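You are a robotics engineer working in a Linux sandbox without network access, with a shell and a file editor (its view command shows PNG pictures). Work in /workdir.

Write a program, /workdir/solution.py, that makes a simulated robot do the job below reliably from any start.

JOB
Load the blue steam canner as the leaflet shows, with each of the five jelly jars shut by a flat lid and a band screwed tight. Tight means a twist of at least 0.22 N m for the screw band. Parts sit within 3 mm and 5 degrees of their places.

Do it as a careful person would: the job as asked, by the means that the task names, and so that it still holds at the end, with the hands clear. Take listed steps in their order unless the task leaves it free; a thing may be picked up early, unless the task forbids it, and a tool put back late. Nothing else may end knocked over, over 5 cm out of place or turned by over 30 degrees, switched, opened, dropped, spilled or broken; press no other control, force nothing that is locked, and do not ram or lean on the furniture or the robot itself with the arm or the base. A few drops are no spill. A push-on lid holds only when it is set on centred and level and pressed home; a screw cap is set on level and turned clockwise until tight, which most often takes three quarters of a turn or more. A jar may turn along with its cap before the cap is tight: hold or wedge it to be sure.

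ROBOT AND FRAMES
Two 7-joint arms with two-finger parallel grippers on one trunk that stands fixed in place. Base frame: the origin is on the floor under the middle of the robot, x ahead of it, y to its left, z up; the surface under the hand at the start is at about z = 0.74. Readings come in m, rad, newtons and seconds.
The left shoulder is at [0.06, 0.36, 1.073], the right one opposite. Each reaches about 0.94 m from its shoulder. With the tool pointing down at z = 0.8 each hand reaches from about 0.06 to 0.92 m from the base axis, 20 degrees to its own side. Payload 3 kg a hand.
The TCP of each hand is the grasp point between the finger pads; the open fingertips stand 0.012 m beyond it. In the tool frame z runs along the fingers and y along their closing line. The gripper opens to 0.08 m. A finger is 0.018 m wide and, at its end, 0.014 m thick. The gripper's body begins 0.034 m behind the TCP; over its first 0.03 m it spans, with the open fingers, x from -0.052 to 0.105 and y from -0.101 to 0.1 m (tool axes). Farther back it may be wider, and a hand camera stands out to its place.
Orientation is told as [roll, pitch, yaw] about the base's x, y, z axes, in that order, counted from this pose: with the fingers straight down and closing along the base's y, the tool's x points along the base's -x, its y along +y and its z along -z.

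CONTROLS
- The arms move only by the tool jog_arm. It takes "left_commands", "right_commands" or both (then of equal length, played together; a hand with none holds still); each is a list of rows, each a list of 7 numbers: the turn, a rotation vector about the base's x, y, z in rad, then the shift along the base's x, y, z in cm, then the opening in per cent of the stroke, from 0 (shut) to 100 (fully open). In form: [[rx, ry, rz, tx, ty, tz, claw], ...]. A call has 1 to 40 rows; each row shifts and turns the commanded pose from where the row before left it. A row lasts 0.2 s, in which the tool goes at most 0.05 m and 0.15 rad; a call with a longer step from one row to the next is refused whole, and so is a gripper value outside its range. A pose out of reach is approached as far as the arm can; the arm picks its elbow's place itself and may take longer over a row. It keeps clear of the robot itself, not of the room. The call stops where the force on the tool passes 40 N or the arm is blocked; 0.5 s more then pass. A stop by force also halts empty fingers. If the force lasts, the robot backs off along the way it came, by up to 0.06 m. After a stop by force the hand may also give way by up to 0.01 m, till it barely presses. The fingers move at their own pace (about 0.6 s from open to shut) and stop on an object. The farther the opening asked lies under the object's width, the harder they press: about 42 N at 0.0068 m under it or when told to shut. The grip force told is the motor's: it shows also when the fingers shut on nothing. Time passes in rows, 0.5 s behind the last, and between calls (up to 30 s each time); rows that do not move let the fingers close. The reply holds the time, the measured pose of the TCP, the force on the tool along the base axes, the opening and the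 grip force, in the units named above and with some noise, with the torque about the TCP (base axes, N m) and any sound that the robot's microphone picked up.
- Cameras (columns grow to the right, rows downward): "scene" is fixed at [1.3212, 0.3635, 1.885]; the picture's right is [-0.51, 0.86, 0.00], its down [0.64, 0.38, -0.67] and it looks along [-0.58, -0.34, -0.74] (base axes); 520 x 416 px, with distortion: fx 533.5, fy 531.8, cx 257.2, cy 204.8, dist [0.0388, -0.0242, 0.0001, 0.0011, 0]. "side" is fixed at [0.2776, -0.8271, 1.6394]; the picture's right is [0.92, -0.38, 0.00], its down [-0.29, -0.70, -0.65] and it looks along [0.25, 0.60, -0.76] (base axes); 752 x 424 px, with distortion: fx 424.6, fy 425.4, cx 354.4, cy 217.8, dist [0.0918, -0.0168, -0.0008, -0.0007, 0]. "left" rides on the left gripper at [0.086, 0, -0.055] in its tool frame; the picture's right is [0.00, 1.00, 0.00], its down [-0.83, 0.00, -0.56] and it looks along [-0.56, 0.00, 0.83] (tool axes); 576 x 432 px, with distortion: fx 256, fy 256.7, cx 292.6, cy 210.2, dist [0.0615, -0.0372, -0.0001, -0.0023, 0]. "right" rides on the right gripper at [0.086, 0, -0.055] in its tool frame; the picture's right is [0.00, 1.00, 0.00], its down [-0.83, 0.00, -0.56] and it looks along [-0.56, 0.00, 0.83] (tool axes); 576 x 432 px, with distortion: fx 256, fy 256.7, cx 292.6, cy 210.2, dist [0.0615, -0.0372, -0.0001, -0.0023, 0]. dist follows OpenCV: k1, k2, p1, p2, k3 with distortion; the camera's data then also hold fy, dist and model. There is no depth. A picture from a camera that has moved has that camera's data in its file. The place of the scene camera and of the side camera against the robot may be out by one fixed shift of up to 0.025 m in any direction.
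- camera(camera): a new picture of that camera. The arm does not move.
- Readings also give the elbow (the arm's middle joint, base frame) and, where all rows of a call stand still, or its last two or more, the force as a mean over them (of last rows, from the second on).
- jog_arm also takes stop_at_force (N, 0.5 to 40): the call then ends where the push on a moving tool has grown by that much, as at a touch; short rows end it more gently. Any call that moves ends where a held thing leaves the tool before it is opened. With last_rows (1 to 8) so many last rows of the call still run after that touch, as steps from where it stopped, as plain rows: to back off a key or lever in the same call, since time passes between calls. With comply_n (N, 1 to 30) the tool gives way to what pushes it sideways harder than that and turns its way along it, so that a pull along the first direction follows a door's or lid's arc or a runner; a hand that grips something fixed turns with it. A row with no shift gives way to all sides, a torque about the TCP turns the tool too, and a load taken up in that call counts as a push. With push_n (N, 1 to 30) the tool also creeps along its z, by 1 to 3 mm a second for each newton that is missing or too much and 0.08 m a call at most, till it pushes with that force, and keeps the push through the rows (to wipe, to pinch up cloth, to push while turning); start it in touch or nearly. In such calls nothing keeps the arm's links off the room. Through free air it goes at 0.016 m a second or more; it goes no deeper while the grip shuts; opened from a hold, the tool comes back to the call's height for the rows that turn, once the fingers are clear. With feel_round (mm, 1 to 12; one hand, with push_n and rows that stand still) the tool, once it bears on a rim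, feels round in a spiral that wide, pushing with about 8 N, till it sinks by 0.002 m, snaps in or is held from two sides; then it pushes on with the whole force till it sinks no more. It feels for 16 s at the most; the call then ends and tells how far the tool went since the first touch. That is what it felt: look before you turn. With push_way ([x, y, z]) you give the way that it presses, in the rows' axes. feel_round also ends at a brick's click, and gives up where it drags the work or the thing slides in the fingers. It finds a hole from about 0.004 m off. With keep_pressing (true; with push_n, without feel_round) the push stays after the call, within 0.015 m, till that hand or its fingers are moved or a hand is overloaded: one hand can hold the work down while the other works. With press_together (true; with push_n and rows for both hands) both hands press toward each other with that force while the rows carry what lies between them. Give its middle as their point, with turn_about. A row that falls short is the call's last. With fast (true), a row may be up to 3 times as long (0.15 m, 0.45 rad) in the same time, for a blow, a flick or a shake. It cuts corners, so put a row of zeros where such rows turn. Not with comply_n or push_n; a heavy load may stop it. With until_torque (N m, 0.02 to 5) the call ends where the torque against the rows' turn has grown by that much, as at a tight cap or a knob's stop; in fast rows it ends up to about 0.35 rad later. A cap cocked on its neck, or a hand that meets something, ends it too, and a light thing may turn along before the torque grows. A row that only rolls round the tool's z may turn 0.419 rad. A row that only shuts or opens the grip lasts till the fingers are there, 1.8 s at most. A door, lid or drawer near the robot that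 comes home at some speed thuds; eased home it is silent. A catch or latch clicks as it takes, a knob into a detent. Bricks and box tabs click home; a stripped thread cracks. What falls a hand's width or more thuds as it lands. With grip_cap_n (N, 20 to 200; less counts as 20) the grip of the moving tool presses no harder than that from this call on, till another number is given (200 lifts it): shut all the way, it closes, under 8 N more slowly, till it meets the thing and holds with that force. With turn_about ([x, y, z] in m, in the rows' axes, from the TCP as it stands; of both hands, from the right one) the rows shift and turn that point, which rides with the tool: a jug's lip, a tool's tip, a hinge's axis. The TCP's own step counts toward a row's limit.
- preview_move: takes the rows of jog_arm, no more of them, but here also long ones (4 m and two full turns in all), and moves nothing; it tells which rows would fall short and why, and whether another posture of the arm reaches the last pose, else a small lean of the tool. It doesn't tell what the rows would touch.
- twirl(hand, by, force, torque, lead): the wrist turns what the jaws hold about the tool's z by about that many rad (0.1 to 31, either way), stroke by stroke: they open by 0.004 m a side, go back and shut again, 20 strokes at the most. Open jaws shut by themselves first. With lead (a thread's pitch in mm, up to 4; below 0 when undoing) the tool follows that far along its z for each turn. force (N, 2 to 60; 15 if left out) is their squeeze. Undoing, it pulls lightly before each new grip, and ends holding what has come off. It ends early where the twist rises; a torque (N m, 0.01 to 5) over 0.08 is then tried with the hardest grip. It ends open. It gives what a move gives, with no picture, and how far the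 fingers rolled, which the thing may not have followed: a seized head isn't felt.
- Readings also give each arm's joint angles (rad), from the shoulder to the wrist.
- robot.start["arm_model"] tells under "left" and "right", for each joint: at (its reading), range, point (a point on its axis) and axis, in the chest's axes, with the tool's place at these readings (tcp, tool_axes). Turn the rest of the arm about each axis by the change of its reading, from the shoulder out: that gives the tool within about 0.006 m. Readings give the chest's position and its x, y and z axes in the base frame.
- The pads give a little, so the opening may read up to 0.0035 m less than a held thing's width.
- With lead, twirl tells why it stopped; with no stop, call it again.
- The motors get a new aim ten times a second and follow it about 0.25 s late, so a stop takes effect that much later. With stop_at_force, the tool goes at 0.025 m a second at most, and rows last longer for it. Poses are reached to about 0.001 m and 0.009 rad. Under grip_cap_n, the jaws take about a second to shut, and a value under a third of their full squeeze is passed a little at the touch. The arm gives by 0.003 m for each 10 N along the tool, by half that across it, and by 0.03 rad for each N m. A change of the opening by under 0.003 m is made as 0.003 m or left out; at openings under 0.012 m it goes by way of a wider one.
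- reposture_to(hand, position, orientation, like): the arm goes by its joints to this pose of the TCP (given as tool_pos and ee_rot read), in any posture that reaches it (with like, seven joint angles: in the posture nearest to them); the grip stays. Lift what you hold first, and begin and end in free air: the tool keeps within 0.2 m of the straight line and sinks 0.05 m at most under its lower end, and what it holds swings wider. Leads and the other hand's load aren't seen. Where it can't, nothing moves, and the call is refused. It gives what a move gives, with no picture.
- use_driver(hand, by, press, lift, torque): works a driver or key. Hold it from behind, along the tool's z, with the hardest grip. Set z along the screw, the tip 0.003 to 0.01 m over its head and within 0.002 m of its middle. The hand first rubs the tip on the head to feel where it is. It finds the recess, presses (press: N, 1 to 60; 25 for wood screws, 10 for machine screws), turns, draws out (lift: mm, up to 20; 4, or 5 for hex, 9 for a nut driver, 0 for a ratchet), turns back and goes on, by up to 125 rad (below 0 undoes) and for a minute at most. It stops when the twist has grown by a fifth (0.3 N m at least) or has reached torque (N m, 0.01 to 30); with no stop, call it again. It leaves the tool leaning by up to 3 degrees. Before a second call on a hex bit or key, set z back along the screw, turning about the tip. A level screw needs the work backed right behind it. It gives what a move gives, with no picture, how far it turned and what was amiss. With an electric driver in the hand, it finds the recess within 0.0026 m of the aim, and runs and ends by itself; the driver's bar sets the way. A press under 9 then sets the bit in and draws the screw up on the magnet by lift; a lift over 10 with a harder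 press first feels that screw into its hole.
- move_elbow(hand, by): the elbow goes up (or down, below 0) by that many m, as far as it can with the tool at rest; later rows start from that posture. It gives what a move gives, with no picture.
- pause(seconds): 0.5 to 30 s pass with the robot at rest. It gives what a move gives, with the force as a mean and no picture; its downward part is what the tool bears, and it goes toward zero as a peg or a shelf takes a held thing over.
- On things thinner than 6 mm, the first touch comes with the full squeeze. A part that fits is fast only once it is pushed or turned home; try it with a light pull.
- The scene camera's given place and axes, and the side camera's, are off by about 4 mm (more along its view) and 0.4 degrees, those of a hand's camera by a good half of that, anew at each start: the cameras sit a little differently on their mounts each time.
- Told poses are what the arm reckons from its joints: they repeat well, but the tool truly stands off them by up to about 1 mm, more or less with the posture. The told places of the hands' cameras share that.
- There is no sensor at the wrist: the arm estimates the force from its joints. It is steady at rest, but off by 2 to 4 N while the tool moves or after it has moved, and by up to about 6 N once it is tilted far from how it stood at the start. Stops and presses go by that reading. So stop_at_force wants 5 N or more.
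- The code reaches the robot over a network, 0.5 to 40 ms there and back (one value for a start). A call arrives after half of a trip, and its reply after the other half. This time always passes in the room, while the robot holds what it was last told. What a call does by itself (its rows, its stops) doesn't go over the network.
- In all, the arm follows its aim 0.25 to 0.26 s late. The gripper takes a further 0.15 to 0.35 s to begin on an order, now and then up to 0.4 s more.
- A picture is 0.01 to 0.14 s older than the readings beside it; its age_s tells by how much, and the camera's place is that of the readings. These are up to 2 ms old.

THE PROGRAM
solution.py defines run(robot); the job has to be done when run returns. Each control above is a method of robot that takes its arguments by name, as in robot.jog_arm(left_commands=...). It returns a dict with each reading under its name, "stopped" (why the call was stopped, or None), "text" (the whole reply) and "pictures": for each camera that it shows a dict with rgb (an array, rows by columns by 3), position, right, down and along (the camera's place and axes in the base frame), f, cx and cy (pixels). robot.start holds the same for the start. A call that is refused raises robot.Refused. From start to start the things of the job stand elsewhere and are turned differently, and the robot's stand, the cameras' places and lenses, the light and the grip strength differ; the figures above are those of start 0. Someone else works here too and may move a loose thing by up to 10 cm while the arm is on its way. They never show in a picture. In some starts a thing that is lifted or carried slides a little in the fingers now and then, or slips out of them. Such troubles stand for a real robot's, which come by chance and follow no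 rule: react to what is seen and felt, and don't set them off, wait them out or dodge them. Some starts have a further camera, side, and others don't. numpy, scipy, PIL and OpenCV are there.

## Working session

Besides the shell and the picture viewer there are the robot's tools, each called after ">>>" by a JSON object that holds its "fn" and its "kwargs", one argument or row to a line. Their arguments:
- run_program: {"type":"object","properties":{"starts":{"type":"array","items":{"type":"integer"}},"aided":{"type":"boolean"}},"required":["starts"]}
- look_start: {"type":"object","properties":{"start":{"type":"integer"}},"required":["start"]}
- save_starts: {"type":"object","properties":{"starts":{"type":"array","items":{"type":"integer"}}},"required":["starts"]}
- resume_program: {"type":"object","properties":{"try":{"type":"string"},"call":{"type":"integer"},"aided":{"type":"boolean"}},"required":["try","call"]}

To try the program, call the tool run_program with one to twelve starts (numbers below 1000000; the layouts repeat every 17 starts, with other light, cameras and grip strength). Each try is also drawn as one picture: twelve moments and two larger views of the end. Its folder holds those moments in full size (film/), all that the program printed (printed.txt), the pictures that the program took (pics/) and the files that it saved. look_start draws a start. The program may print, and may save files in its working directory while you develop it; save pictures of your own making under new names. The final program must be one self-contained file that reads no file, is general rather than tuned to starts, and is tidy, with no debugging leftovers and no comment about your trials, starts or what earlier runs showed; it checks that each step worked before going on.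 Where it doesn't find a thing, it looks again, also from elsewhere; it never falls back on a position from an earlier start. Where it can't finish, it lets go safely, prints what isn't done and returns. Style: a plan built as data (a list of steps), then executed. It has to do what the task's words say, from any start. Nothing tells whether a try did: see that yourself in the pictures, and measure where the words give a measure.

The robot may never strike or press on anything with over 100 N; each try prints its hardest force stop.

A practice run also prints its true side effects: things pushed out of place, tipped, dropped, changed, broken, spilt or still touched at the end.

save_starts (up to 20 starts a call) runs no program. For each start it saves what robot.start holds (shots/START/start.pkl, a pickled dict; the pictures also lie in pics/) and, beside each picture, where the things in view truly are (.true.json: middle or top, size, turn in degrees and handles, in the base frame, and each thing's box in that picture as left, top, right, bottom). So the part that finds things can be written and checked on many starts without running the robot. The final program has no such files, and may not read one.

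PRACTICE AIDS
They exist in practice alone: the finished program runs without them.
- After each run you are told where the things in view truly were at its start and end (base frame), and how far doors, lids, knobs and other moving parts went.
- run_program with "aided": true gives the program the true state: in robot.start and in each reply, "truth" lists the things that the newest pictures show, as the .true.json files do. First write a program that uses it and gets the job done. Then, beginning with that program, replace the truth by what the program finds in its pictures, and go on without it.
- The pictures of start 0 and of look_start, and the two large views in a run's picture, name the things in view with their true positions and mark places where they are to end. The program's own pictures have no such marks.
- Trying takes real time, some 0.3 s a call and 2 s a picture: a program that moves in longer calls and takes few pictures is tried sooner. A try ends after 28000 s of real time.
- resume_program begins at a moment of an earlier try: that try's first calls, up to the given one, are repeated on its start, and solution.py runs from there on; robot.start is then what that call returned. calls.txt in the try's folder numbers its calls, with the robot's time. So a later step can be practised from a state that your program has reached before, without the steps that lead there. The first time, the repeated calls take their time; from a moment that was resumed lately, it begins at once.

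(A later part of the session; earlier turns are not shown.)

```bash
cd /workdir/dev; cat head.py consts.py motion.py
```

```text
"""Loads the steam canner in the leaflet's order: rack, jars, lids, bands screwed tight, dome and thermometer.

All things are found with the hands' cameras. The plan is a list of steps; each step checks its own result, and one
that goes wrong is tried again after a new look at the table. Lengths are in m and angles in rad, in the base frame.
A thing's foot is the middle of its underside.
"""
import itertools
from collections import namedtuple

import cv2
import numpy as np
from scipy import ndimage
from scipy.optimize import least_squares
from scipy.spatial.transform import Rotation

TABLE = 0.74
UP = np.array([0.0, 0.0, 1.0])
TOOL_DOWN = np.diag([-1.0, 1.0, -1.0])


def unit(v):
    v = np.asarray(v, float)
    return v / np.linalg.norm(v, axis=-1, keepdims=True)


def turn(vector):
    return Rotation.from_rotvec(vector).as_matrix()


def heading(angle):
    return np.stack([np.cos(angle), np.sin(angle), np.zeros_like(angle)], -1)


def wrap(angle):
    return (angle + np.pi) % (2 * np.pi) - np.pi


def at(point, z):
    return np.array([point[0], point[1], z], float)


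def apart(a, b):
    """The level distance between points."""
    return np.linalg.norm(np.asarray(a)[..., :2] - np.asarray(b)[..., :2], axis=-1)


def bearing(point, origin):
    return np.arctan2(point[1] - origin[1], point[0] - origin[0])


# A finger from its tip to its root: z in the tool's axes, then its inner and outer face from the jaw's opening.
FINGER = [(0.012, -0.001, 0.015), (-0.010, 0.0, 0.018), (-0.030, 0.006, 0.030), (-0.045, 0.0, 0.036)]
POCKET_RADIUS, HOLE_RADIUS, PLATE = 0.060, 0.016, 0.011
DIAL_RADIUS, DIAL_HALF, STEM_RADIUS, STEM_TIP = 0.0196, 0.005, 0.003, 0.042
RAIL, JAR_RIM, KNOB_TOP, FINGERTIP = 0.758, 0.813, 0.094, 0.012
OVER_PAN, CRUISE, HIGH = 0.792, 0.895, 0.935
PROBES = np.array([(0, 0, 0), (1, 0, 0), (-1, 0, 0), (0, 1, 0), (0, -1, 0), (2, 0, 0), (-2, 0, 0)])
MIDDLE = np.array([0.7, 0.0, TABLE])
YAWS = np.radians(np.arange(-180, 180, 6))
RACK_PLAY = np.radians(np.arange(-9, 10, 1.5))
EASY_POSTURE = [0.0, -0.55, 0.0, 2.7, 0.0, 1.0, 0.0]
SIDEWAYS_POSTURE = [0.4, 0.3, -0.3, 2.3, 1.4, 1.6, -2.0]

# How a round thing looks: its edges as circles (radius, height over its foot) and how well they must fit,
# then a circle on it, its colour there and the share of the circle that must show it.
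Look = namedtuple("Look", "circles fit probe colour share")
LOOKS = {
    "pan": Look([(0.110, 0.0375), (0.1045, 0.0375), (0.0963, 0.026)], 0.12, (0.106, 0.035), "blue", 0.1),
    "rack": Look([(0.0936, 0.011), (0.011, 0.060)], 0.2, (0.080, 0.011), "metal", 0.3),
    "knob": Look([(0.0105, 0.060), (0.011, 0.049)], 0.18, (0.006, 0.060), "black", 0.3),
    "jar": Look([(0.0193, 0.058), (0.0222, 0.058), (0.0193, 0.051)], 0.22, (0.014, 0.055), "jelly", 0.25),
    "lid": Look([(0.023, 0.003), (0.023, 0.0028), (0.0186, 0.003)], 0.3, (0.012, 0.002), "metal", 0.5),
    "band": Look([(0.0182, 0.013), (0.0258, 0.013)], 0.25, (0.022, 0.013), "gold", 0.4),
    "shut jar": Look([(0.0182, 0.061), (0.0258, 0.061)], 0.25, (0.022, 0.061), "gold", 0.4),
    "dial": Look([(0.0191, 0.1045)], 0.25, (0.01, 0.1045), "metal", 0.0),
    "dome": Look([(0.018, 0.094), (0.0053, 0.094), (0.018, 0.080)], 0.25, (0.012, 0.094), "black", 0.0),
    "block": Look([(0.0036, 0.027)], 0.1, (0.0, 0.027), "spot", 0.0),
}

# A thing that may lie anyhow, about its middle and along its axis: half its height, its rims (radius, level and how
# much of them shows from the far end), its wall (radius, from, to), coloured rings (radius, level, colour), the ways
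# in which it rests (tilt of the axis, height of the middle) and how well it must fit.
Body = namedtuple("Body", "half rims wall patches rests fit")
BODIES = {
    "thermometer": Body(0.005, [(0.0191, 0.005, 0.5), (0.0196, -0.005, 0.5)], (0.003, -0.042, -0.007),
                        [(0.0157, 0.0, "metal")], [(3.14, 0.005), (1.13, 0.02), (0.26, 0.0406)], 0.165),
    "jar": Body(0.029, [(0.0193, 0.022, 0.5), (0.0222, 0.029, 0.5), (0.0235, -0.025, 0.5)], (0.0235, -0.025, 0.011),
                [(0.012, 0.0, "jelly")], [(0, 0.029), (1.57, 0.0255), (3.14, 0.029)], 0.12),
    "shut jar": Body(0.029, [(0.0258, 0.032, 0.5), (0.0182, 0.032, 0), (0.0258, 0.019, 0.5), (0.0235, -0.025, 0.5)],
                     (0.0235, -0.025, 0.011), [(0.012, 0.0, "jelly"), (0.022, 0.032, "gold")],
                     [(0, 0.029), (1.57, 0.0255), (3.14, 0.032)], 0.12),
    "lid": Body(0.002, [(0.023, 0.001, 0.5), (0.023, -0.001, 0.5), (0.0186, 0.001, 0), (0.0186, -0.001, 0)],
                (0.023, -0.001, 0.001), [(0.021, 0.001, "metal"), (0.021, -0.001, "jelly")],
                [(0, 0.002), (0, 0.01), (0, 0.02), (0.2, 0.006), (0.45, 0.013), (0.45, 0.019)], 0.33),
    "band": Body(0.0065, [(0.0258, 0.0065, 0.5), (0.0182, 0.0065, 1), (0.0258, -0.0065, 0.5), (0.0235, -0.0065, 0)],
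                 (0.0258, -0.0065, 0.0065), [(0.0245, 0.0, "gold")],
                 [(0, 0.0065), (3.14, 0.0065), (0, 0.0145), (0.3, 0.013), (2.84, 0.013), (1.57, 0.0258)], 0.25),
}
RESTS_IN_RACK = [(0.2, 0.048), (0.4, 0.051), (0.6, 0.052), (0.8, 0.053), (1.1, 0.054), (1.4, 0.054), (3.14, 0.046)]

# How a part is handled: the height of the grip over its foot, its width there, the jaws' opening round it,
# how far the hand may lean, and the height of its foot when it sits in the canner.
Part = namedtuple("Part", "grip width opening lean seat")
PARTS = {
    "rack": Part(0.056, 0.0215, 0.040, 0.55, 0.744),
    "jar": Part(0.045, 0.051, 0.064, 0.45, 0.755),
    "lid": Part(0.0105, 0.044, 0.058, 0.0, 0.8115),
    "band": Part(0.015, 0.050, 0.062, 0.0, 0.8076),
    "shut jar": Part(0.050, 0.051, 0.062, 0.2, 0.755),
    "dome": Part(0.087, 0.0355, 0.056, 0.55, 0.768),
}

# What is seen of a jar in each of its states: the kind of look and the height of that look's foot.
TOPS = {"jar": ("jar", 0.755), "lid": ("lid", 0.8115), "tight": ("shut jar", 0.755)}

# The room that a thing takes, as rings round its foot: inner radius, outer radius, height.
SHAPES = {
    "pan": [(0.095, 0.111, 0.038)],
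    "rack": [(-1, 0.094, 0.024), (-1, 0.011, 0.062)],
    "jar": [(-1, 0.026, 0.061)],
    "lid": [(-1, 0.023, 0.003)],
    "band": [(-1, 0.026, 0.013)],
    "shut jar": [(-1, 0.026, 0.061)],
    "dome": [(-1, 0.103, 0.055), (-1, 0.085, 0.068), (-1, 0.05, 0.076), (-1, 0.018, 0.094)],
    "block": [(-1, 0.034, 0.027)],
    "rail": [(-1, 0.012, 0.0), (-1, 0.031, -0.010)],
    "meter": [(-1, 0.032, 0.040), (-1, 0.02, 0.0505)],
    "bump": [(-1, 0.0, 0.003)],
}


class Trouble(Exception):
    """A step went wrong and has to be looked at again."""


class OutOfReach(Trouble):
    """An arm fell short of a pose."""


def require(condition, trouble):
    if not condition:
        raise Trouble(trouble)


def attitude(yaw, lean=0.0):
    """Tool axes: turned by yaw, the fingers leaning by lean towards the side away from the camera."""
    return turn(np.multiply.outer(yaw, UP)) @ turn([0, -lean, 0]) @ TOOL_DOWN


def yaw_of(axes):
    """The turn about the vertical that is left of these tool axes once they are set upright."""
    _, _, z, w = Rotation.from_matrix(axes @ TOOL_DOWN).as_quat()
    return wrap(2 * np.arctan2(z, w))


def upright_lean(axis):
    """The hand's lean at which an axis, given in the tool's axes, points up."""
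    return np.arctan2(-axis[0], -axis[2])


def hand_outline(opening):
    """Points on the fingers and the gripper's body, in the tool's axes."""
    z, inner, outer = np.array(FINGER[2::-1]).T
    fingers = [(x, side * (opening / 2 + np.interp(level, z, face)), level) for level in np.linspace(z[0], z[-1], 7)
               for face in (inner, outer) for x in (-0.009, 0.0, 0.009) for side in (-1, 1)]
    body = level_grid([0, 0, -0.034], (0.03, 0.1), 0.02).reshape(-1, 3)
    mount = level_grid([0.027, 0, -0.034], (0.08, 0.03), 0.02).reshape(-1, 3)
    return np.concatenate([fingers, body, mount, mount[:4] - 0.04 * UP, mount[-4:] - 0.04 * UP])


def grip_point(kind, foot):
    """Where a part is gripped; on the lids' rail there is room to take it deeper between the fingers."""
    return foot + (0.005 if foot[2] > RAIL - 0.001 else PARTS[kind].grip) * UP


# What a hand holds: its kind, how far under the grip its foot hangs, and the hand's pose for putting it back.
Hold = namedtuple("Hold", "kind drop origin axes")


class Arm:
    """One arm with its gripper and camera. Both arms share the robot's newest readings."""

    def __init__(self, robot, readings, name):
        self.robot, self.readings, self.name = robot, readings, name
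        self.side = 1.0 if name == "left" else -1.0
        self.home = np.array([0.42, self.side * 0.42, 1.05])
        self.shoulder = np.add(readings["arm_model"][name]["point"][0], readings["chest position"])
        self.camera, self.hold, self.lobby, self.opening = Camera(), None, None, self.width

    def read(self, key):
        return np.array(self.readings[f"{self.name}_{key}"], float)

    pos = property(lambda self: self.read("tool_pos"))
    width = property(lambda self: float(self.read("width")))
    axes = property(lambda self: Rotation.from_euler("xyz", self.read("ee_rot")).as_matrix() @ TOOL_DOWN)

    def call(self, control, **arguments):
        reply = getattr(self.robot, control)(**arguments)
        self.readings.update(reply)
        return reply

    def easy_yaw(self, point):
        """The yaw at which the last joint is in the middle of its range."""
        return bearing(point, self.shoulder) - self.side * np.pi / 4

    def stretch(self, point, axes):
        """The distance from the shoulder to the wrist."""
        fingers = axes[..., 2]
        flange = point - 0.207 * fingers - self.shoulder
        along = (flange * fingers).sum(-1, keepdims=True)
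        return np.hypot(along[..., 0], np.linalg.norm(flange - along * fingers, axis=-1) - 0.088)

    def within_reach(self, point, axes):
        """The point, drawn in towards the shoulder as far as the arm needs it."""
        while self.stretch(point, axes) > 0.704 and apart(point, self.shoulder) > 0.5:
            point = point - 0.002 * heading(bearing(point, self.shoulder))
        return point

    def row(self, spin=(0, 0, 0), shift=(0, 0, 0)):
        return [*map(float, spin), *(100 * float(value) for value in shift), min(100.0, self.opening / 0.0008)]

    def path(self, poses, step):
        """The hand's pose, then poses at most a row apart through the given ones, within the last joint's range."""
        path = [(self.pos, self.axes)]
        for pose in poses:
            ends = path[-1], pose
            yaws = [self.easy_yaw(point) + wrap(yaw_of(axes) - self.easy_yaw(point)) for point, axes in ends]
            first, last = (turn(-yaw * UP) @ axes for yaw, (_, axes) in zip(yaws, ends))
            tip, way = Rotation.from_matrix(last @ first.T).as_rotvec(), ends[1][0] - ends[0][0]
            count = int(max(np.linalg.norm(way) / step, np.hypot(yaws[1] - yaws[0], np.linalg.norm(tip)) / 0.139)) + 1
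            path += [(ends[0][0] + share * way, turn(np.interp(share, (0, 1), yaws) * UP) @ turn(share * tip) @ first)
                     for share in np.arange(1, count + 1) / count]
        return path

    def rows(self, poses, step):
        path = self.path(poses, step)
        return [self.row(Rotation.from_matrix(b[1] @ a[1].T).as_rotvec(), b[0] - a[0]) for a, b in zip(path, path[1:])]

    def jog(self, rows, **options):
        """Play the rows until they are stopped or fall short; returns the last reply."""
        for first in range(0, len(rows), 40):
            reply = self.call("jog_arm", **{f"{self.name}_commands": rows[first:first + 40]}, **options)
            if reply["stopped"] or "out of reach" in reply["text"]:
                break
        return reply

    def follow(self, poses, step=0.045):
        """Go through these poses in free air and come to rest."""
        reply = self.jog(self.rows(poses, step) + [self.row()] * 2)
        require(not reply["stopped"], f"the {self.name} arm was {reply['stopped']}")
        if "out of reach" in reply["text"]:
            raise OutOfReach(f"the {self.name} arm doesn't reach there")

    def move(self, point, axes=None, step=0.045):
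        self.follow([(point, self.axes if axes is None else axes)], step)

    def align(self, point, axes):
        """Go to a pose, then take out what the arm fell short by."""
        self.move(point, axes)
        if np.linalg.norm(self.pos - point) > 0.0003:
            self.move(point, axes)
        require(np.linalg.norm(self.pos - point) < 0.003, f"the {self.name} arm doesn't reach there")

    def creep(self, point, step=0.005, force=7):
        """Go slowly towards a point until something is touched; returns the way that is left."""
        self.jog(self.rows([(point, self.axes)], step), stop_at_force=force)
        return np.linalg.norm(self.pos - point)

    def reposture(self, point, axes, posture):
        """Go to a pose by the joints, into the posture nearest to the given one."""
        angles = Rotation.from_matrix(axes @ TOOL_DOWN).as_euler("xyz").tolist()
        reply = self.call("reposture_to", hand=self.name, position=point.tolist(), orientation=angles, like=posture)
        require(not reply["stopped"], f"the {self.name} arm was {reply['stopped']}")

    def reach_in(self, point, axes):
        """From home, lay the hand over by the joints in a lobby on its own side, then come in to the point."""
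        lobby = np.array([max(point[0], 0.56), self.side * 0.26, 1.0])
        self.reposture(lobby, axes, SIDEWAYS_POSTURE)
        self.lobby = lobby
        self.follow([(point - 0.02 * axes[:, 2], axes), (point, axes)])

    def straighten(self):
        """Draw back or up, then go home by the joints, to a posture with the fingers down and the elbow up."""
        if self.lobby is not None:
            lobby, self.lobby = self.lobby, None
            self.jog(self.rows([(self.pos - 0.05 * self.axes[:, 2], self.axes), (lobby, self.axes)], 0.025))
        elif self.pos[2] < 0.97:
            self.jog(self.rows([(self.within_reach(at(self.pos, 0.99), self.axes), self.axes)], 0.03))
        self.reposture(self.home, attitude(0), EASY_POSTURE)

    def roll(self, angle):
        self.jog([self.row(self.axes[:, 2] * angle / 12)] * 12 + [self.row()] * 2)

    def grip(self, opening, force=200):
        self.opening = opening
        self.jog([self.row()], grip_cap_n=force)

    def holds(self, width):
        return abs(self.width - width) < 0.004

    def look(self):
        picture = self.call("camera", camera=self.name)["pictures"][self.name]
        return View(picture, self.camera, self.pos, self.axes, self.width)
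```

```bash
cd /workdir/dev; cat debug.py; ls ../runs | tail -15; for s in 74 96 97; do echo == $s; grep -n -e STEP -e Trouble -e rouble ../runs/045*start$s/log.txt | cut -c1-200 | head -70; done
```

```text
# ---- dev only
import pickle, time, functools, sys
_log = open("log.txt", "w"); _S = {"n": 0, "job": None, "tag": ""}
def LOG(*a):
    j = _S["job"]; print("%6.1f" % (j.left.readings["clock"] if j else 0), *a, file=_log, flush=True)
def _f(v):
    if isinstance(v, Arm): return v.name
    if isinstance(v, np.ndarray) and v.shape == (3, 3) and abs(np.linalg.det(v) - 1) < 0.01: return "A(%.2f,%.2f)" % (yaw_of(v), np.arcsin(np.clip(-v[2, 0], -1, 1)))
    if isinstance(v, (list, tuple)): return "[" + " ".join(_f(x) for x in v) + "]"
    if isinstance(v, np.ndarray): return str(np.round(v, 4)).replace("\n", "")
    if isinstance(v, float): return "%.4f" % v
    if callable(v) or isinstance(v, View): return "_"
    return str(v)
_N = {"pan": "pan", "rack": "rack", "knob": "rack", "jar": "jelly", "shut jar": "jelly", "lid": "sealing", "band": "band", "tight band": "band", "dome": "dome", "meter": "thermo", "thermometer": "thermo", "dial": "thermo"}
def TRUE(kind, near):
    ts = [t for t in _S["job"].left.readings.get("truth", []) if _N.get(kind, "?") in t["name"]]
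    if not ts: return None
    return min(ts, key=lambda t: np.linalg.norm(np.array([*t["centre"][:2], t["foot_top_z"][0]]) - near))
def TS(kind, near):
    t = TRUE(kind, near)
    return "" if not t else "true %s z%.3f yaw %d tilt %d" % (t["centre"][:2], t["foot_top_z"][0], t["yaw"], t["tilt"])
_init = Job.__init__
def __init(self, robot): _init(self, robot); _S["job"] = self
Job.__init__ = __init
_call = Arm.call
def __call(self, control, **k):
    try: r = _call(self, control, **k); _S["n"] += 1
    except self.robot.Refused as e: LOG('   REFUSED', self.name, _f(self.pos), self.read('joint angles'), _f(np.array(k.get('position', 0.))), _f(np.array(k.get('orientation', 0.))), e); raise
    if control == "camera":
        pic = dict(r["pictures"][self.name]); pic["rgb"] = cv2.imencode(".png", pic["rgb"])[1]
        fr = sys._getframe(); names = []
        while fr: names.append(fr.f_code.co_name); fr = fr.f_back
        tag = next((n for n in names if n in ("survey", "calibrate_camera", "approach", "lower", "sight_round", "inspect", "gauge")), "check")
        pickle.dump({"pic": pic, "truth": r.get("truth"), "mount": self.camera.mount, "wood": self.camera.wood, "hand": self.name, "hold": self.hold and tuple(self.hold),
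                     "state": {a: b for a, b in self.readings.items() if a not in ("pictures", "arm_model", "truth")}}, open("c%04d_%s_%s.pkl" % (_S["n"], _S["tag"], tag), "wb"))
    elif "out of reach" in r.get("text", ""): LOG("   #%d" % _S["n"], self.name, _f(self.pos), [l for l in r["text"].split("\n") if "out of reach" in l])
    elif control == "reposture_to": LOG("   #%d" % _S["n"], self.name, "reposture", _f(self.pos.round(2)), self.read("joint angles").round(1), r["stopped"] or "")
    elif r.get("stopped") or "push_n" in k or "until_torque" in k:
        LOG("   #%d" % _S["n"], self.name, control, {a: b for a, b in k.items() if "commands" not in a}, _f(self.pos), "yaw %.2f" % yaw_of(self.axes), "F", self.read("contact_force"), "T", self.read("torque"), "w %.4f" % self.width, (r.get("stopped") or "")[:110])
    if "sound" in r.get("text", "") or "thud" in r.get("text", "") or "crack" in r.get("text", ""): LOG("   SOUND", [l for l in r["text"].split("\n") if "sound" in l or "thud" in l or "crack" in l])
    return r
Arm.call = __call
_locate = locate
def locate(view, kind, near, half):
    foot = _locate(view, kind, near, half)
    t = TRUE(kind, near if foot is None else foot); s = ""
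    if t and foot is not None: s = "err %s z%.3f tilt %d" % (((foot[:2] - t["centre"][:2]) * 1e3).round(1), t["foot_top_z"][0], t["tilt"])
    LOG("#%d locate" % _S["n"], kind, "NONE near %s %s" % (_f(near), TS(kind, near)) if foot is None else "%s moved %s fit %.2f %s" % (_f(foot[:2]), ((foot - near)[:2] * 1e3).round(1), circle_fit(view, kind, foot[None])[0], s))
    return foot
_slide = slide_of
def slide_of(view, kind, foot):
    r = _slide(view, kind, foot); t = TRUE(kind, foot)
    LOG("#%d slide" % _S["n"], kind, "%.1f" % (r * 1e3), "true %s tilt %d" % (((np.array([*t["centre"][:2], t["foot_top_z"][0]]) - foot) * 1e3).round(1), t["tilt"]) if t else ""); return r
def TM():
    t = TRUE("meter", np.zeros(3)); return "true %s tilt %d" % (t["centre"], t["tilt"]) if t else ""
_fm = find_body
def TB(kind, m):
    t = TRUE(kind, m); return "true %s tilt %d" % (t["centre"], t["tilt"]) if t else ""
def find_body(views, kind, near, rests):
    f, d, s = _fm(views, kind, near, rests); LOG("#%d find_body" % _S["n"], kind, "%.2f" % f, _f(d - 0.0185 * s * (kind == "thermometer")), "tilt %.1f" % np.degrees(np.arccos(s[2])), TB(kind, d)); return f, d, s
def _wrap(cls, name, after=None):
    f = getattr(cls, name)
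    def g(self, *a, **k):
        r = f(self, *a, **k); LOG("#%d" % _S["n"], name, _f(a) if name != "lower" else a[0].hold.kind, "->", _f(r) if r is not None else "", after(self, *a) if after else ""); return r
    setattr(cls, name, g)
for _n in ("choose", "serve", "turn_rack", "sight_pocket", "find_loose", "sight_round"): _wrap(Job, _n)
_wrap(Job, "calibrate_camera", lambda j, a: "%s %s yaw %.1f %s" % ((a.camera.mount[:3] * 1e3).round(1), np.degrees(a.camera.mount[3:]).round(2), np.degrees(j.rack_yaw), TS("rack", j.pan)))
_wrap(Job, "grasp", lambda j, a, k, p, w: "at %s w %.4f %s" % (_f(a.pos), a.width, TS(k, p - 0.02 * UP)))
_wrap(Job, "lower", lambda j, a, s, *r: "at %s left %.1f %s" % (_f(a.pos), 1e3 * (a.pos[2] - a.hold.drop - s[2]), TS(a.hold.kind, s)))
_wrap(Job, "twist", lambda j, a, s: "%s %s | %s" % (_S.pop("tw", ""), TS("band", a.pos), TS("jar", a.pos)))
_tf = Job.twist_felt
def __tf(j, n):
    r = _tf(j, n); _S["i"] = r if n > 3 else _S["i"]; _S["tw"] = _S.get("tw", "") + (" (%.2f,%.2f)" % tuple(r) if n > 3 else " %.2f,%.2f" % tuple(r - _S["i"])); return r
Job.twist_felt = __tf
_fr = Job.follow_rack
def __fr(j, v, angles):
    y = j.rack_yaw; _fr(j, v, angles); LOG("#%d follow_rack %.0f of %.0f yaw %.0f" % (_S["n"], np.degrees(j.rack_yaw - y), np.degrees(-angles[0]), np.degrees(j.rack_yaw) % 72), TS("rack", j.pan), [(1e3 * apart(f, TRUE("jar", f)["centre"])).round(1) for f, s in zip(j.jars, j.pockets) if s != "empty" and TRUE("jar", f)])
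Job.follow_rack = __fr
_g = Job.gauge
def __g(j, a, k, d0, s0):
    d, s = _g(j, a, k, d0, s0); m = a.pos + a.axes @ (d - 0.0185 * s * (k == "thermometer")); LOG("#%d gauge" % _S["n"], _f(d0), _f(s0), "->", _f(d), _f(s), _f(m), "tilt %.1f" % np.degrees(np.arccos((a.axes @ s)[2])), TB(k, m)); return d, s
Job.gauge = __g
_wrap(Job, "centre_lid", lambda j, a, s: "%s | %s" % (TS("lid", s), TS("jar", s))); _wrap(Job, "grip_across"); _wrap(Job, "set_aside", lambda j, a, *r: _f([a.hold.origin, a.hold.axes])); _wrap(Job, "insert_meter", lambda *a: TM())
_carry = carry_out
def carry_out(robot, job, step):
    _S["tag"] = step.name.replace(" ", "-")[:8].strip("-"); t = time.process_time(); LOG("STEP #%d" % _S["n"], step.name); r = _carry(robot, job, step); LOG("   cpu %.1f" % (time.process_time() - t)); return r
_print = print
def print(*a, **k):
    if "file" not in k: LOG("PRINT #%d" % _S["n"], *a, _S.pop("tw", "")); _print(" ".join(str(x) for x in a)[:150])
    else: _print(*a, **k)
np.set_printoptions(suppress=True, legacy="1.25") if np.__version__ >= "2" else np.set_printoptions(suppress=True)

import glob as _glob
_carry2 = carry_out
def _save(job, step):
    d = {k: v for k, v in job.__dict__.items() if k not in ("left", "right", "views")}
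    arms = {a.name: (a.camera.mount, a.camera.wood, a.hold and tuple(a.hold), a.opening) for a in (job.left, job.right)}
    pickle.dump((step.name, d, arms, job.left.readings["arm_model"]), open("state_%04d.pkl" % _S["n"], "wb"))
def carry_out(robot, job, step):
    _save(job, step); return _carry2(robot, job, step)
def restore(robot, folder, call):
    name, d, arms, model = pickle.load(open("/workdir/runs/%s/state_%04d.pkl" % (folder, call), "rb"))
    class R:
        start = {**robot.start, "arm_model": model}
        def __getattr__(self, k): return getattr(robot, k)
    job = Job(R()); job.__dict__.update(d); job.second_try = False; job.__dict__.pop("missing", 0); job.table.setdefault("shut jar", []); job.misses = {k: [] for k in SHAPES}; _S["n"] = call
    for a in (job.left, job.right): a.camera.mount, a.camera.wood, h, a.opening = arms[a.name]; a.hold = h and Hold(*h)
    return name, job
def resume(robot, folder, call, count=99):
    name, job = restore(robot, folder, call); plan = make_plan(job); i = [s.name for s in plan].index(name)
    ok = all(carry_out(robot, job, s) for s in plan[i:i + count]); job.let_go(); print("resumed:", ok)
_run = run
def run(robot):
    try: _run(robot)
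    except Exception:
        import traceback; LOG(traceback.format_exc()); _print("CRASH", traceback.format_exc()[-200:])
042_start76
043_start76
044_start76
045_start101
045_start108
045_start74
045_start86
045_start87
045_start90
045_start91
045_start92
045_start94
045_start96
045_start97
045_start98
== 74
1:   0.0 STEP #0 find the parts
10:  26.1 STEP #15 check the right camera
16:  53.6 STEP #22 rack into the pan
30: 103.4 STEP #48 check the left camera
36: 124.2 STEP #55 jar 1 into the rack
48: 157.0 STEP #75 jar 2 into the rack
70: 239.5 STEP #125 jar 3 into the rack
82: 268.3 STEP #145 jar 4 into the rack
171: 719.0 STEP #358 jar 5 into the rack
189: 760.6 STEP #389 lid 1 on its jar
200: 795.9 STEP #410 lid 2 on its jar
211: 825.0 STEP #430 lid 3 on its jar
231: 899.9 STEP #479 lid 4 on its jar
242: 928.3 STEP #500 lid 5 on its jar
262: 999.6 STEP #549 band 1 on its jar
276:1034.4 STEP #571 band 1 screwed down
281:1066.1 STEP #580 band 1 tight
296:1151.0 STEP #635 band 2 on its jar
307:1177.1 STEP #651 band 2 screwed down
312:1209.2 STEP #660 band 2 tight
326:1297.1 STEP #719 band 3 on its jar
345:1361.6 STEP #763 band 3 screwed down
350:1392.1 STEP #772 band 3 tight
== 96
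1:   0.0 STEP #0 find the parts
10:  27.5 STEP #15 check the right camera
16:  53.9 STEP #22 rack into the pan
30: 103.5 STEP #48 check the left camera
36: 122.2 STEP #55 jar 1 into the rack
48: 153.9 STEP #74 jar 2 into the rack
60: 181.4 STEP #94 jar 3 into the rack
72: 205.8 STEP #112 jar 4 into the rack
84: 233.7 STEP #132 jar 5 into the rack
96: 261.6 STEP #152 lid 1 on its jar
108: 295.9 STEP #175 lid 2 on its jar
119: 324.9 STEP #196 lid 3 on its jar
130: 351.5 STEP #216 lid 4 on its jar
150: 417.2 STEP #265 lid 5 on its jar
161: 444.6 STEP #286 band 1 on its jar
171: 469.8 STEP #302 band 1 screwed down
176: 500.8 STEP #311 band 1 tight
191: 608.8 STEP #389 band 2 on its jar
202: 635.3 STEP #404 band 2 screwed down
207: 664.5 STEP #413 band 2 tight
221: 750.3 STEP #472 band 3 on its jar
238: 787.0 STEP #499 band 3 screwed down
247: 852.9 STEP #518 band 3 tight
262: 940.3 STEP #580 band 4 on its jar
273: 963.3 STEP #595 band 4 screwed down
278: 992.2 STEP #604 band 4 tight
293:1085.8 STEP #671 band 5 on its jar
309:1130.0 STEP #701 band 5 screwed down
314:1159.1 STEP #710 band 5 tight
329:1254.3 STEP #777 rack in the pan's middle
344:1311.4 STEP #803 dome on the pan
358:1361.3 STEP #830 thermometer into the dome
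== 97
1:   0.0 STEP #0 find the parts
10:  27.2 STEP #15 check the right camera
16:  56.2 STEP #22 rack into the pan
30: 106.1 STEP #48 check the left camera
37: 128.4 STEP #56 jar 1 into the rack
49: 159.3 STEP #75 jar 2 into the rack
70: 238.0 STEP #125 jar 3 into the rack
81: 267.7 STEP #145 jar 4 into the rack
105: 369.6 STEP #207 jar 5 into the rack
117: 397.4 STEP #227 lid 1 on its jar
128: 432.5 STEP #249 lid 2 on its jar
139: 460.0 STEP #270 lid 3 on its jar
150: 486.8 STEP #290 lid 4 on its jar
161: 514.0 STEP #311 lid 5 on its jar
177: 564.1 STEP #346 band 1 on its jar
188: 588.6 STEP #361 band 1 screwed down
195: 634.0 STEP #375 band 1 tight
210: 745.8 STEP #458 band 2 on its jar
221: 772.1 STEP #474 band 2 screwed down
230: 843.3 STEP #493 band 2 tight
245: 930.2 STEP #552 band 3 on its jar
273:1039.3 STEP #607 band 3 screwed down
278:1071.8 STEP #616 band 3 tight
293:1173.8 STEP #691 band 4 on its jar
304:1204.8 STEP #708 band 4 screwed down
309:1235.3 STEP #717 band 4 tight
```

```bash
cd /workdir; dev/lg 045_start96 830 930 230 | head -60
```

```text
1361.3 #830 locate dome [0.68 0.0583] moved [0.6 0.5] fit 0.52 err [-0. 1.3] z0.768 tilt 0
1361.3 STEP #830 thermometer into the dome
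1409.4 #853 find_body thermometer 0.27 [ 0.7535 -0.0434 0.7636] tilt 179.6 true [0.754, -0.044, 0.763] tilt 180
1409.4 #853 choose [right [[ 0.7535 -0.0434 0.7751]] [ 0.7535 -0.0434 0.7751] 0.0230 0.6300] -> [0 A(2.09,0.49) A(2.09,0.49)] 
1423.1 #857 grasp [right thermometer [ 0.7535 -0.0434 0.7751] 0.0060] -> at [ 0.7538 -0.0435 0.7749] w 0.0060 true [0.754, -0.044] z0.740 yaw -47 tilt 180
1436.5 #860 right reposture [ 0.56 -0.26 1. ] [-0.2 0.5 -0.1 2.2 1.5 1.9 -2.6] 
1442.4 #862 left reposture [0.56 0.26 1. ] [-0.2 0.5 -0.1 2.2 1.5 1.9 -2.6] 
1451.4 #868 gauge [0.0139 0. 0.0266] [0.4644 0.0014 0.8856] -> [0.0133 0.0003 0.0272] [ 0.4264 -0.012 0.9044] [ 0.5089 -0.0171 1.004 ] tilt 101.4 true [0.509, -0.017, 1.004] tilt 104
1457.3 #872 grasp [left thermometer [0.509 0.0039 0.9996] 0.0392] -> at [0.5089 0.0041 0.9997] w 0.0385 true [0.509, -0.017] z0.976 yaw -50 tilt 105
1458.8 #873 set_aside [left thermometer 0.0450 0.0000] -> [[0.4994 0.21 0.785 ] A(-2.01,-0.00)]
1467.8 #879 gauge [-0. 0.0003 0.0031] [-0.043 0.0108 -0.999 ] -> [ 0.0007 -0.001 0.0039] [ 0.0254 -0.0283 -0.9993] [ 0.5084 -0.0178 1.0048] tilt 105.4 true [0.509, -0.017, 1.004] tilt 105
1474.4 #881 right reposture [ 0.42 -0.42 1.05] [-0.1 -0.5 -0.1 2.7 -0.1 1. -0.1] 
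1483.6 #884 left reposture [0.42 0.42 1.05] [-0.1 -0.6 -0.1 2.7 -0.1 1. -0.1] 
1488.6 #887 locate dome [0.6801 0.0577] moved [ 0.1 -0.6] fit 0.50 err [0.1 0.7] z0.768 tilt 0
1493.9 #891 left {f6} [0.6822 0.0578 0.9047] yaw -1.26 F [ 0.6 -1.2 1.7] T [0.13 0.2 0.26] w 0.0382 touch7
1511.0 #892 left {'push_n': 8, 'feel_round': 5, 'push_way': [0, 0, -1]} [0.6869 0.0543 0.9047] yaw -1.26 F [0.4 0.2 8. ] T [0.27 0.22 0. ] w 0.0382 
1511.0 PRINT #892 thermometer into the dome: the stem doesn't go into the knob 
1583.5 #929 left reposture [0.42 0.42 1.05] [-0.1 -0.6 -0.1 2.7 -0.1 1. -0.1] 
```

```bash
cd /workdir; dev/lg 045_start97 717 960 230 | head -70
```

```text
1235.3 STEP #717 band 4 tight
1235.3 #717 choose [right [[ 0.7017 -0.1512 0.818 ]] [ 0.7017 -0.1512 0.818 ] 0.0580 0.0000] -> [0 A(0.21,-0.00) A(0.21,-0.00)] 
1239.3 #719 locate shut jar [ 0.7029 -0.1494] moved [1.2 1.8] fit 0.69 err [-0.1 0.6] z0.755 tilt 0
1240.7 #721 locate shut jar [ 0.7028 -0.1492] moved [-0.1 0.2] fit 0.72 err [-0.2 0.8] z0.755 tilt 0
1247.3 #726 grasp [right band [ 0.7028 -0.1492 0.818 ] 0.0500] -> at [ 0.7026 -0.1489 0.8177] w 0.0503 true [0.731, -0.087] z0.803 yaw 75 tilt 0
1250.2 #728 right {} [ 0.6982 -0.1441 0.9684] yaw 0.26 F [2. 0.4 1.5] T [-0.07 -0.01 -0.13] w 0.0324 stopped in row 5 (right hand): the held thing left the tool; the commanded pose is now the measured one
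1250.2 PRINT #728 band 4 tight: the right arm was stopped in row 5 (right hand): the held thing left the tool; the commanded pose is now the measured one 
1293.3 #750 locate shut jar NONE near [ 0.702 -0.1538 0.755 ] true [0.703, -0.158] z0.749 yaw -126 tilt 78
1298.1 #752 locate shut jar NONE near [ 0.702 -0.1538 0.755 ] true [0.703, -0.158] z0.749 yaw -126 tilt 78
1327.7 #767 find_body shut jar 0.30 [ 0.7022 -0.1573 0.7917] tilt 73.2 true [0.703, -0.158, 0.785] tilt 78
1327.7 #767 grip_across [right [ 0.7022 -0.1573 0.792 ] [ 0.0844 -0.9537 0.2888] 0.0590 _] -> A(1.66,-0.00) 
1352.5 #772 grasp [right shut jar [ 0.7022 -0.1573 0.792 ] 0.0510] -> at [ 0.7016 -0.1569 0.7917] w 0.0508 true [0.702, -0.157] z0.750 yaw -127 tilt 78
1354.0 #773 set_aside [right shut jar 0.0255 -0.0000] -> [[0.5801 0.015 0.7655] A(0.51,-0.00)]
1354.0 PRINT #773 band 4 tight: the shut jar leaned in the rack and is taken out 
1365.9 #777 right {f7} [0.5806 0.0143 0.7767] yaw 0.51 F [2.9 1.3 0.3] T [-0.06 0.17 -0.07] w 0.0508 touch25
1375.0 #781 right reposture [ 0.42 -0.42 1.05] [-0.1 -0.5 -0.1 2.7 -0.1 1. -0.1] 
1410.3 #798 locate shut jar NONE near [ 0.702 -0.1538 0.755 ] true [0.753, -0.199] z0.755 yaw 56 tilt 0
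1415.1 #800 locate shut jar NONE near [ 0.702 -0.1538 0.755 ] true [0.753, -0.199] z0.755 yaw 56 tilt 0
1415.1 #801 choose [right [[ 0.6641 -0.4172 0.79 ]] [ 0.702 -0.1538 0.805 ] 0.0620 0.2000] -> [0 A(0.73,0.07) A(0.21,0.07)] 
1419.0 #803 locate shut jar NONE near [ 0.6641 -0.4172 0.74 ] true [0.753, -0.199] z0.755 yaw 56 tilt 0
1423.2 #805 locate shut jar [ 0.6755 -0.4181] moved [11.3 -0.9] fit 0.31 err [ -77.5 -219.1] z0.755 tilt 0
1427.7 #807 locate shut jar NONE near [ 0.6755 -0.4181 0.74 ] true [0.753, -0.199] z0.755 yaw 56 tilt 0
1432.1 #809 locate shut jar NONE near [ 0.6755 -0.4181 0.74 ] true [0.753, -0.199] z0.755 yaw 56 tilt 0
1438.7 #811 locate shut jar NONE near [ 0.6755 -0.4181 0.74 ] true [0.753, -0.199] z0.755 yaw 56 tilt 0
1452.6 #819 find_body shut jar 0.19 [ 0.6886 -0.4457 0.7696] tilt 12.8 true [0.753, -0.199, 0.784] tilt 0
1452.6 #819 grip_across [right [ 0.6918 -0.4491 0.7901] [ 0.1507 -0.1613 0.9753] 0.0590 _] -> A(2.11,0.24) 
1469.2 PRINT #824 band 4 tight: the shut jar isn't properly between the fingers 
1514.3 #846 locate shut jar NONE near [ 0.702 -0.1538 0.755 ] true [0.753, -0.199] z0.755 yaw 56 tilt 0
1519.1 #848 locate shut jar NONE near [ 0.702 -0.1538 0.755 ] true [0.753, -0.199] z0.755 yaw 56 tilt 0
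1519.1 #849 choose [right [[ 0.6641 -0.4172 0.79 ]] [ 0.702 -0.1538 0.805 ] 0.0620 0.2000] -> [0 A(0.73,0.07) A(0.21,0.07)] 
1522.8 #851 locate shut jar NONE near [ 0.6641 -0.4172 0.74 ] true [0.753, -0.199] z0.755 yaw 56 tilt 0
1527.0 #853 locate shut jar [ 0.6756 -0.4177] moved [11.4 -0.5] fit 0.31 err [ -77.4 -218.7] z0.755 tilt 0
1531.5 #855 locate shut jar NONE near [ 0.6756 -0.4177 0.74 ] true [0.753, -0.199] z0.755 yaw 56 tilt 0
1535.9 #857 locate shut jar NONE near [ 0.6756 -0.4177 0.74 ] true [0.753, -0.199] z0.755 yaw 56 tilt 0
1542.3 #859 locate shut jar NONE near [ 0.6756 -0.4177 0.74 ] true [0.753, -0.199] z0.755 yaw 56 tilt 0
1556.2 #867 find_body shut jar 0.16 [ 0.6899 -0.4459 0.7656] tilt 1.5 true [0.753, -0.199, 0.784] tilt 0
1556.2 #867 grip_across [right [ 0.6901 -0.4454 0.79 ] [0.0099 0.0244 0.9997] 0.0590 _] -> A(0.03,-0.00) 
1569.6 PRINT #872 band 4 tight: the shut jar isn't properly between the fingers 
1612.9 #894 locate shut jar NONE near [ 0.702 -0.1538 0.755 ] true [0.753, -0.199] z0.755 yaw 56 tilt 0
1617.7 #896 locate shut jar NONE near [ 0.702 -0.1538 0.755 ] true [0.753, -0.199] z0.755 yaw 56 tilt 0
1617.7 #897 choose [right [[ 0.6641 -0.4172 0.79 ]] [ 0.702 -0.1538 0.805 ] 0.0620 0.2000] -> [0 A(0.73,0.07) A(0.21,0.07)] 
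1621.6 #899 locate shut jar NONE near [ 0.6641 -0.4172 0.74 ] true [0.753, -0.199] z0.755 yaw 56 tilt 0
1625.8 #901 locate shut jar NONE near [ 0.6641 -0.4172 0.74 ] true [0.753, -0.199] z0.755 yaw 56 tilt 0
1632.5 #903 locate shut jar NONE near [ 0.6641 -0.4172 0.74 ] true [0.753, -0.199] z0.755 yaw 56 tilt 0
1646.3 #911 find_body shut jar 0.17 [ 0.6899 -0.4462 0.7703] tilt 15.1 true [0.753, -0.199, 0.784] tilt 0
1646.3 #911 grip_across [right [ 0.6935 -0.4503 0.7905] [ 0.1693 -0.1981 0.9655] 0.0590 _] -> A(2.07,0.24) 
1662.5 PRINT #916 band 4 tight: the shut jar isn't properly between the fingers 
1674.2 #922 right reposture [ 0.42 -0.42 1.05] [-0.1 -0.6 -0.1 2.7 -0.1 1. -0.1] 
1706.1 #938 left reposture [0.42 0.42 1.05] [-0.1 -0.6 -0.1 2.7 -0.1 1. -0.1] 
1711.0 #940 locate shut jar NONE near [ 0.702 -0.1538 0.755 ] true [0.753, -0.199] z0.755 yaw 56 tilt 0
1715.8 #942 locate shut jar NONE near [ 0.702 -0.1538 0.755 ] true [0.753, -0.199] z0.755 yaw 56 tilt 0
1715.8 #943 choose [right [[ 0.6641 -0.4172 0.79 ]] [ 0.702 -0.1538 0.805 ] 0.0620 0.2000] -> [0 A(0.73,0.07) A(0.21,0.07)] 
1719.7 #945 locate shut jar NONE near [ 0.6641 -0.4172 0.74 ] true [0.753, -0.199] z0.755 yaw 56 tilt 0
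1724.0 #947 locate shut jar [ 0.6695 -0.4184] moved [ 5.4 -1.2] fit 0.31 err [ -83.5 -219.4] z0.755 tilt 0
1728.4 #949 locate shut jar NONE near [ 0.6695 -0.4184 0.74 ] true [0.753, -0.199] z0.755 yaw 56 tilt 0
1732.8 #951 locate shut jar NONE near [ 0.6695 -0.4184 0.74 ] true [0.753, -0.199] z0.755 yaw 56 tilt 0
1739.2 #953 locate shut jar NONE near [ 0.6695 -0.4184 0.74 ] true [0.753, -0.199] z0.755 yaw 56 tilt 0
```

```bash
cd /workdir; dev/lg 045_start74 772 860 230 | head -40; echo; grep -h REFUSED -B3 -A2 runs/045_start74/log.txt runs/045_start90/log.txt | cut -c1-330
```

```text
1392.1 STEP #772 band 3 tight
1392.1 #772 choose [right [[ 0.8106 -0.1487 0.818 ]] [ 0.8106 -0.1487 0.818 ] 0.0580 0.0000] -> [0 A(1.57,-0.00) A(1.57,-0.00)] 
1398.5 #774 locate shut jar [ 0.8131 -0.1486] moved [2.5 0.1] fit 0.50 err [ 1.1 -0.6] z0.755 tilt 0
1399.9 #776 locate shut jar [ 0.8132 -0.1483] moved [0.1 0.3] fit 0.63 err [ 1.2 -0.3] z0.755 tilt 0
1406.5 #781 grasp [right band [ 0.8132 -0.1483 0.818 ] 0.0500] -> at [ 0.8137 -0.1482 0.8179] w 0.0502 true [0.777, -0.039] z0.803 yaw 143 tilt 0
1408.0 #782 right {} [ 0.8128 -0.1484 0.8378] yaw 1.57 F [-2.1 -1. -1.2] T [ 0.16 -0.04 0. ] w 0.0401 stopped in row 5 (right hand): the held thing left the tool; the commanded pose is now the measured one
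1408.0 PRINT #782 band 3 tight: the right arm was stopped in row 5 (right hand): the held thing left the tool; the commanded pose is now the measured one 
1451.9 #804 locate shut jar [ 0.8136 -0.1474] moved [4.1 2.4] fit 0.53 err [0.6 0.6] z0.755 tilt 0
1451.9 #805 locate shut jar [ 0.8138 -0.1473] moved [4.3 2.5] fit 0.54 err [0.8 0.7] z0.755 tilt 0
1451.9 PRINT #805 band 3 tight: the shut jar isn't in its pocket 
1495.3 #826 locate shut jar [ 0.8137 -0.1477] moved [4.2 2.2] fit 0.51 err [0.7 0.3] z0.755 tilt 0
1495.3 #827 locate shut jar [ 0.8137 -0.1476] moved [4.3 2.3] fit 0.52 err [0.7 0.4] z0.755 tilt 0
1495.3 PRINT #827 band 3 tight: the shut jar isn't in its pocket 
1538.7 #848 locate shut jar [ 0.8139 -0.1477] moved [4.4 2.1] fit 0.51 err [0.9 0.3] z0.755 tilt 0
1538.7 #849 locate shut jar [ 0.8139 -0.1477] moved [4.4 2.1] fit 0.51 err [0.9 0.3] z0.755 tilt 0
1538.7 PRINT #849 band 3 tight: the shut jar isn't in its pocket 

 441.9 #238 find_body jar 0.32 [0.5885 0.1179 0.766 ] tilt 90.1 true [0.589, 0.118, 0.766] tilt 90
 441.9 #238 grip_across [left [0.6045 0.1181 0.766 ] [-0.9999 -0.014  -0.001 ] 0.0590 _] -> A(-3.13,-0.00) 
 455.4 #243 grasp [left jar [0.6045 0.1181 0.766 ] 0.0510] ->  at [0.6049 0.1187 0.7668] w 0.0511 true [0.588, 0.119] z0.731 yaw 91 tilt 90
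 464.2    REFUSED left [0.4201 0.4193 1.0496] [-2.435  0.784  2.34   2.63  -0.578  1.183  0.318] [0.42 0.42 1.05] [0. 0. 0.] it found no way there; nothing moved
 464.2 PRINT #245 jar 4 into the rack: it found no way there; nothing moved 
 479.6    #249 left jog_arm {'stop_at_force': 7} [0.6047 0.1176 0.7677] yaw -3.13 F [ 0.8 -0.1  3.9] T [0.13 0.16 0.19] w 0.0509 stopped in row 28 (left hand): the force on the tool changed by as much as was asked; the commanded pose now l
--
1587.8 #994 find_body thermometer 0.24 [ 0.8974 -0.2526  0.7639] tilt 178.8 true [0.898, -0.253, 0.763] tilt 180
1587.8 #994 choose [right [[ 0.8972 -0.2526  0.7754]] [ 0.8972 -0.2526  0.7754] 0.0230 0.6300] -> [0 A(0.31,0.42) A(0.31,0.42)] 
1600.4 #999 grasp [right thermometer [ 0.8972 -0.2526  0.7754] 0.0060] ->  at [ 0.8974 -0.2531  0.7761] w 0.0059 true [0.898, -0.253] z0.740 yaw 107 tilt 180
1607.1    REFUSED right [ 0.4204 -0.4196  1.0499] [ 2.147  0.757 -2.374  2.634  0.55   1.164 -0.62 ] [ 0.42 -0.42  1.05] [0. 0. 0.] it found no way there; nothing moved
1607.1 PRINT #1001 thermometer into the dome: it found no way there; nothing moved 
1629.5    #1009 right reposture [ 0.42 -0.42  1.05] [-0.1 -0.6 -0.1  2.7 -0.1  1.  -0.1] 
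```

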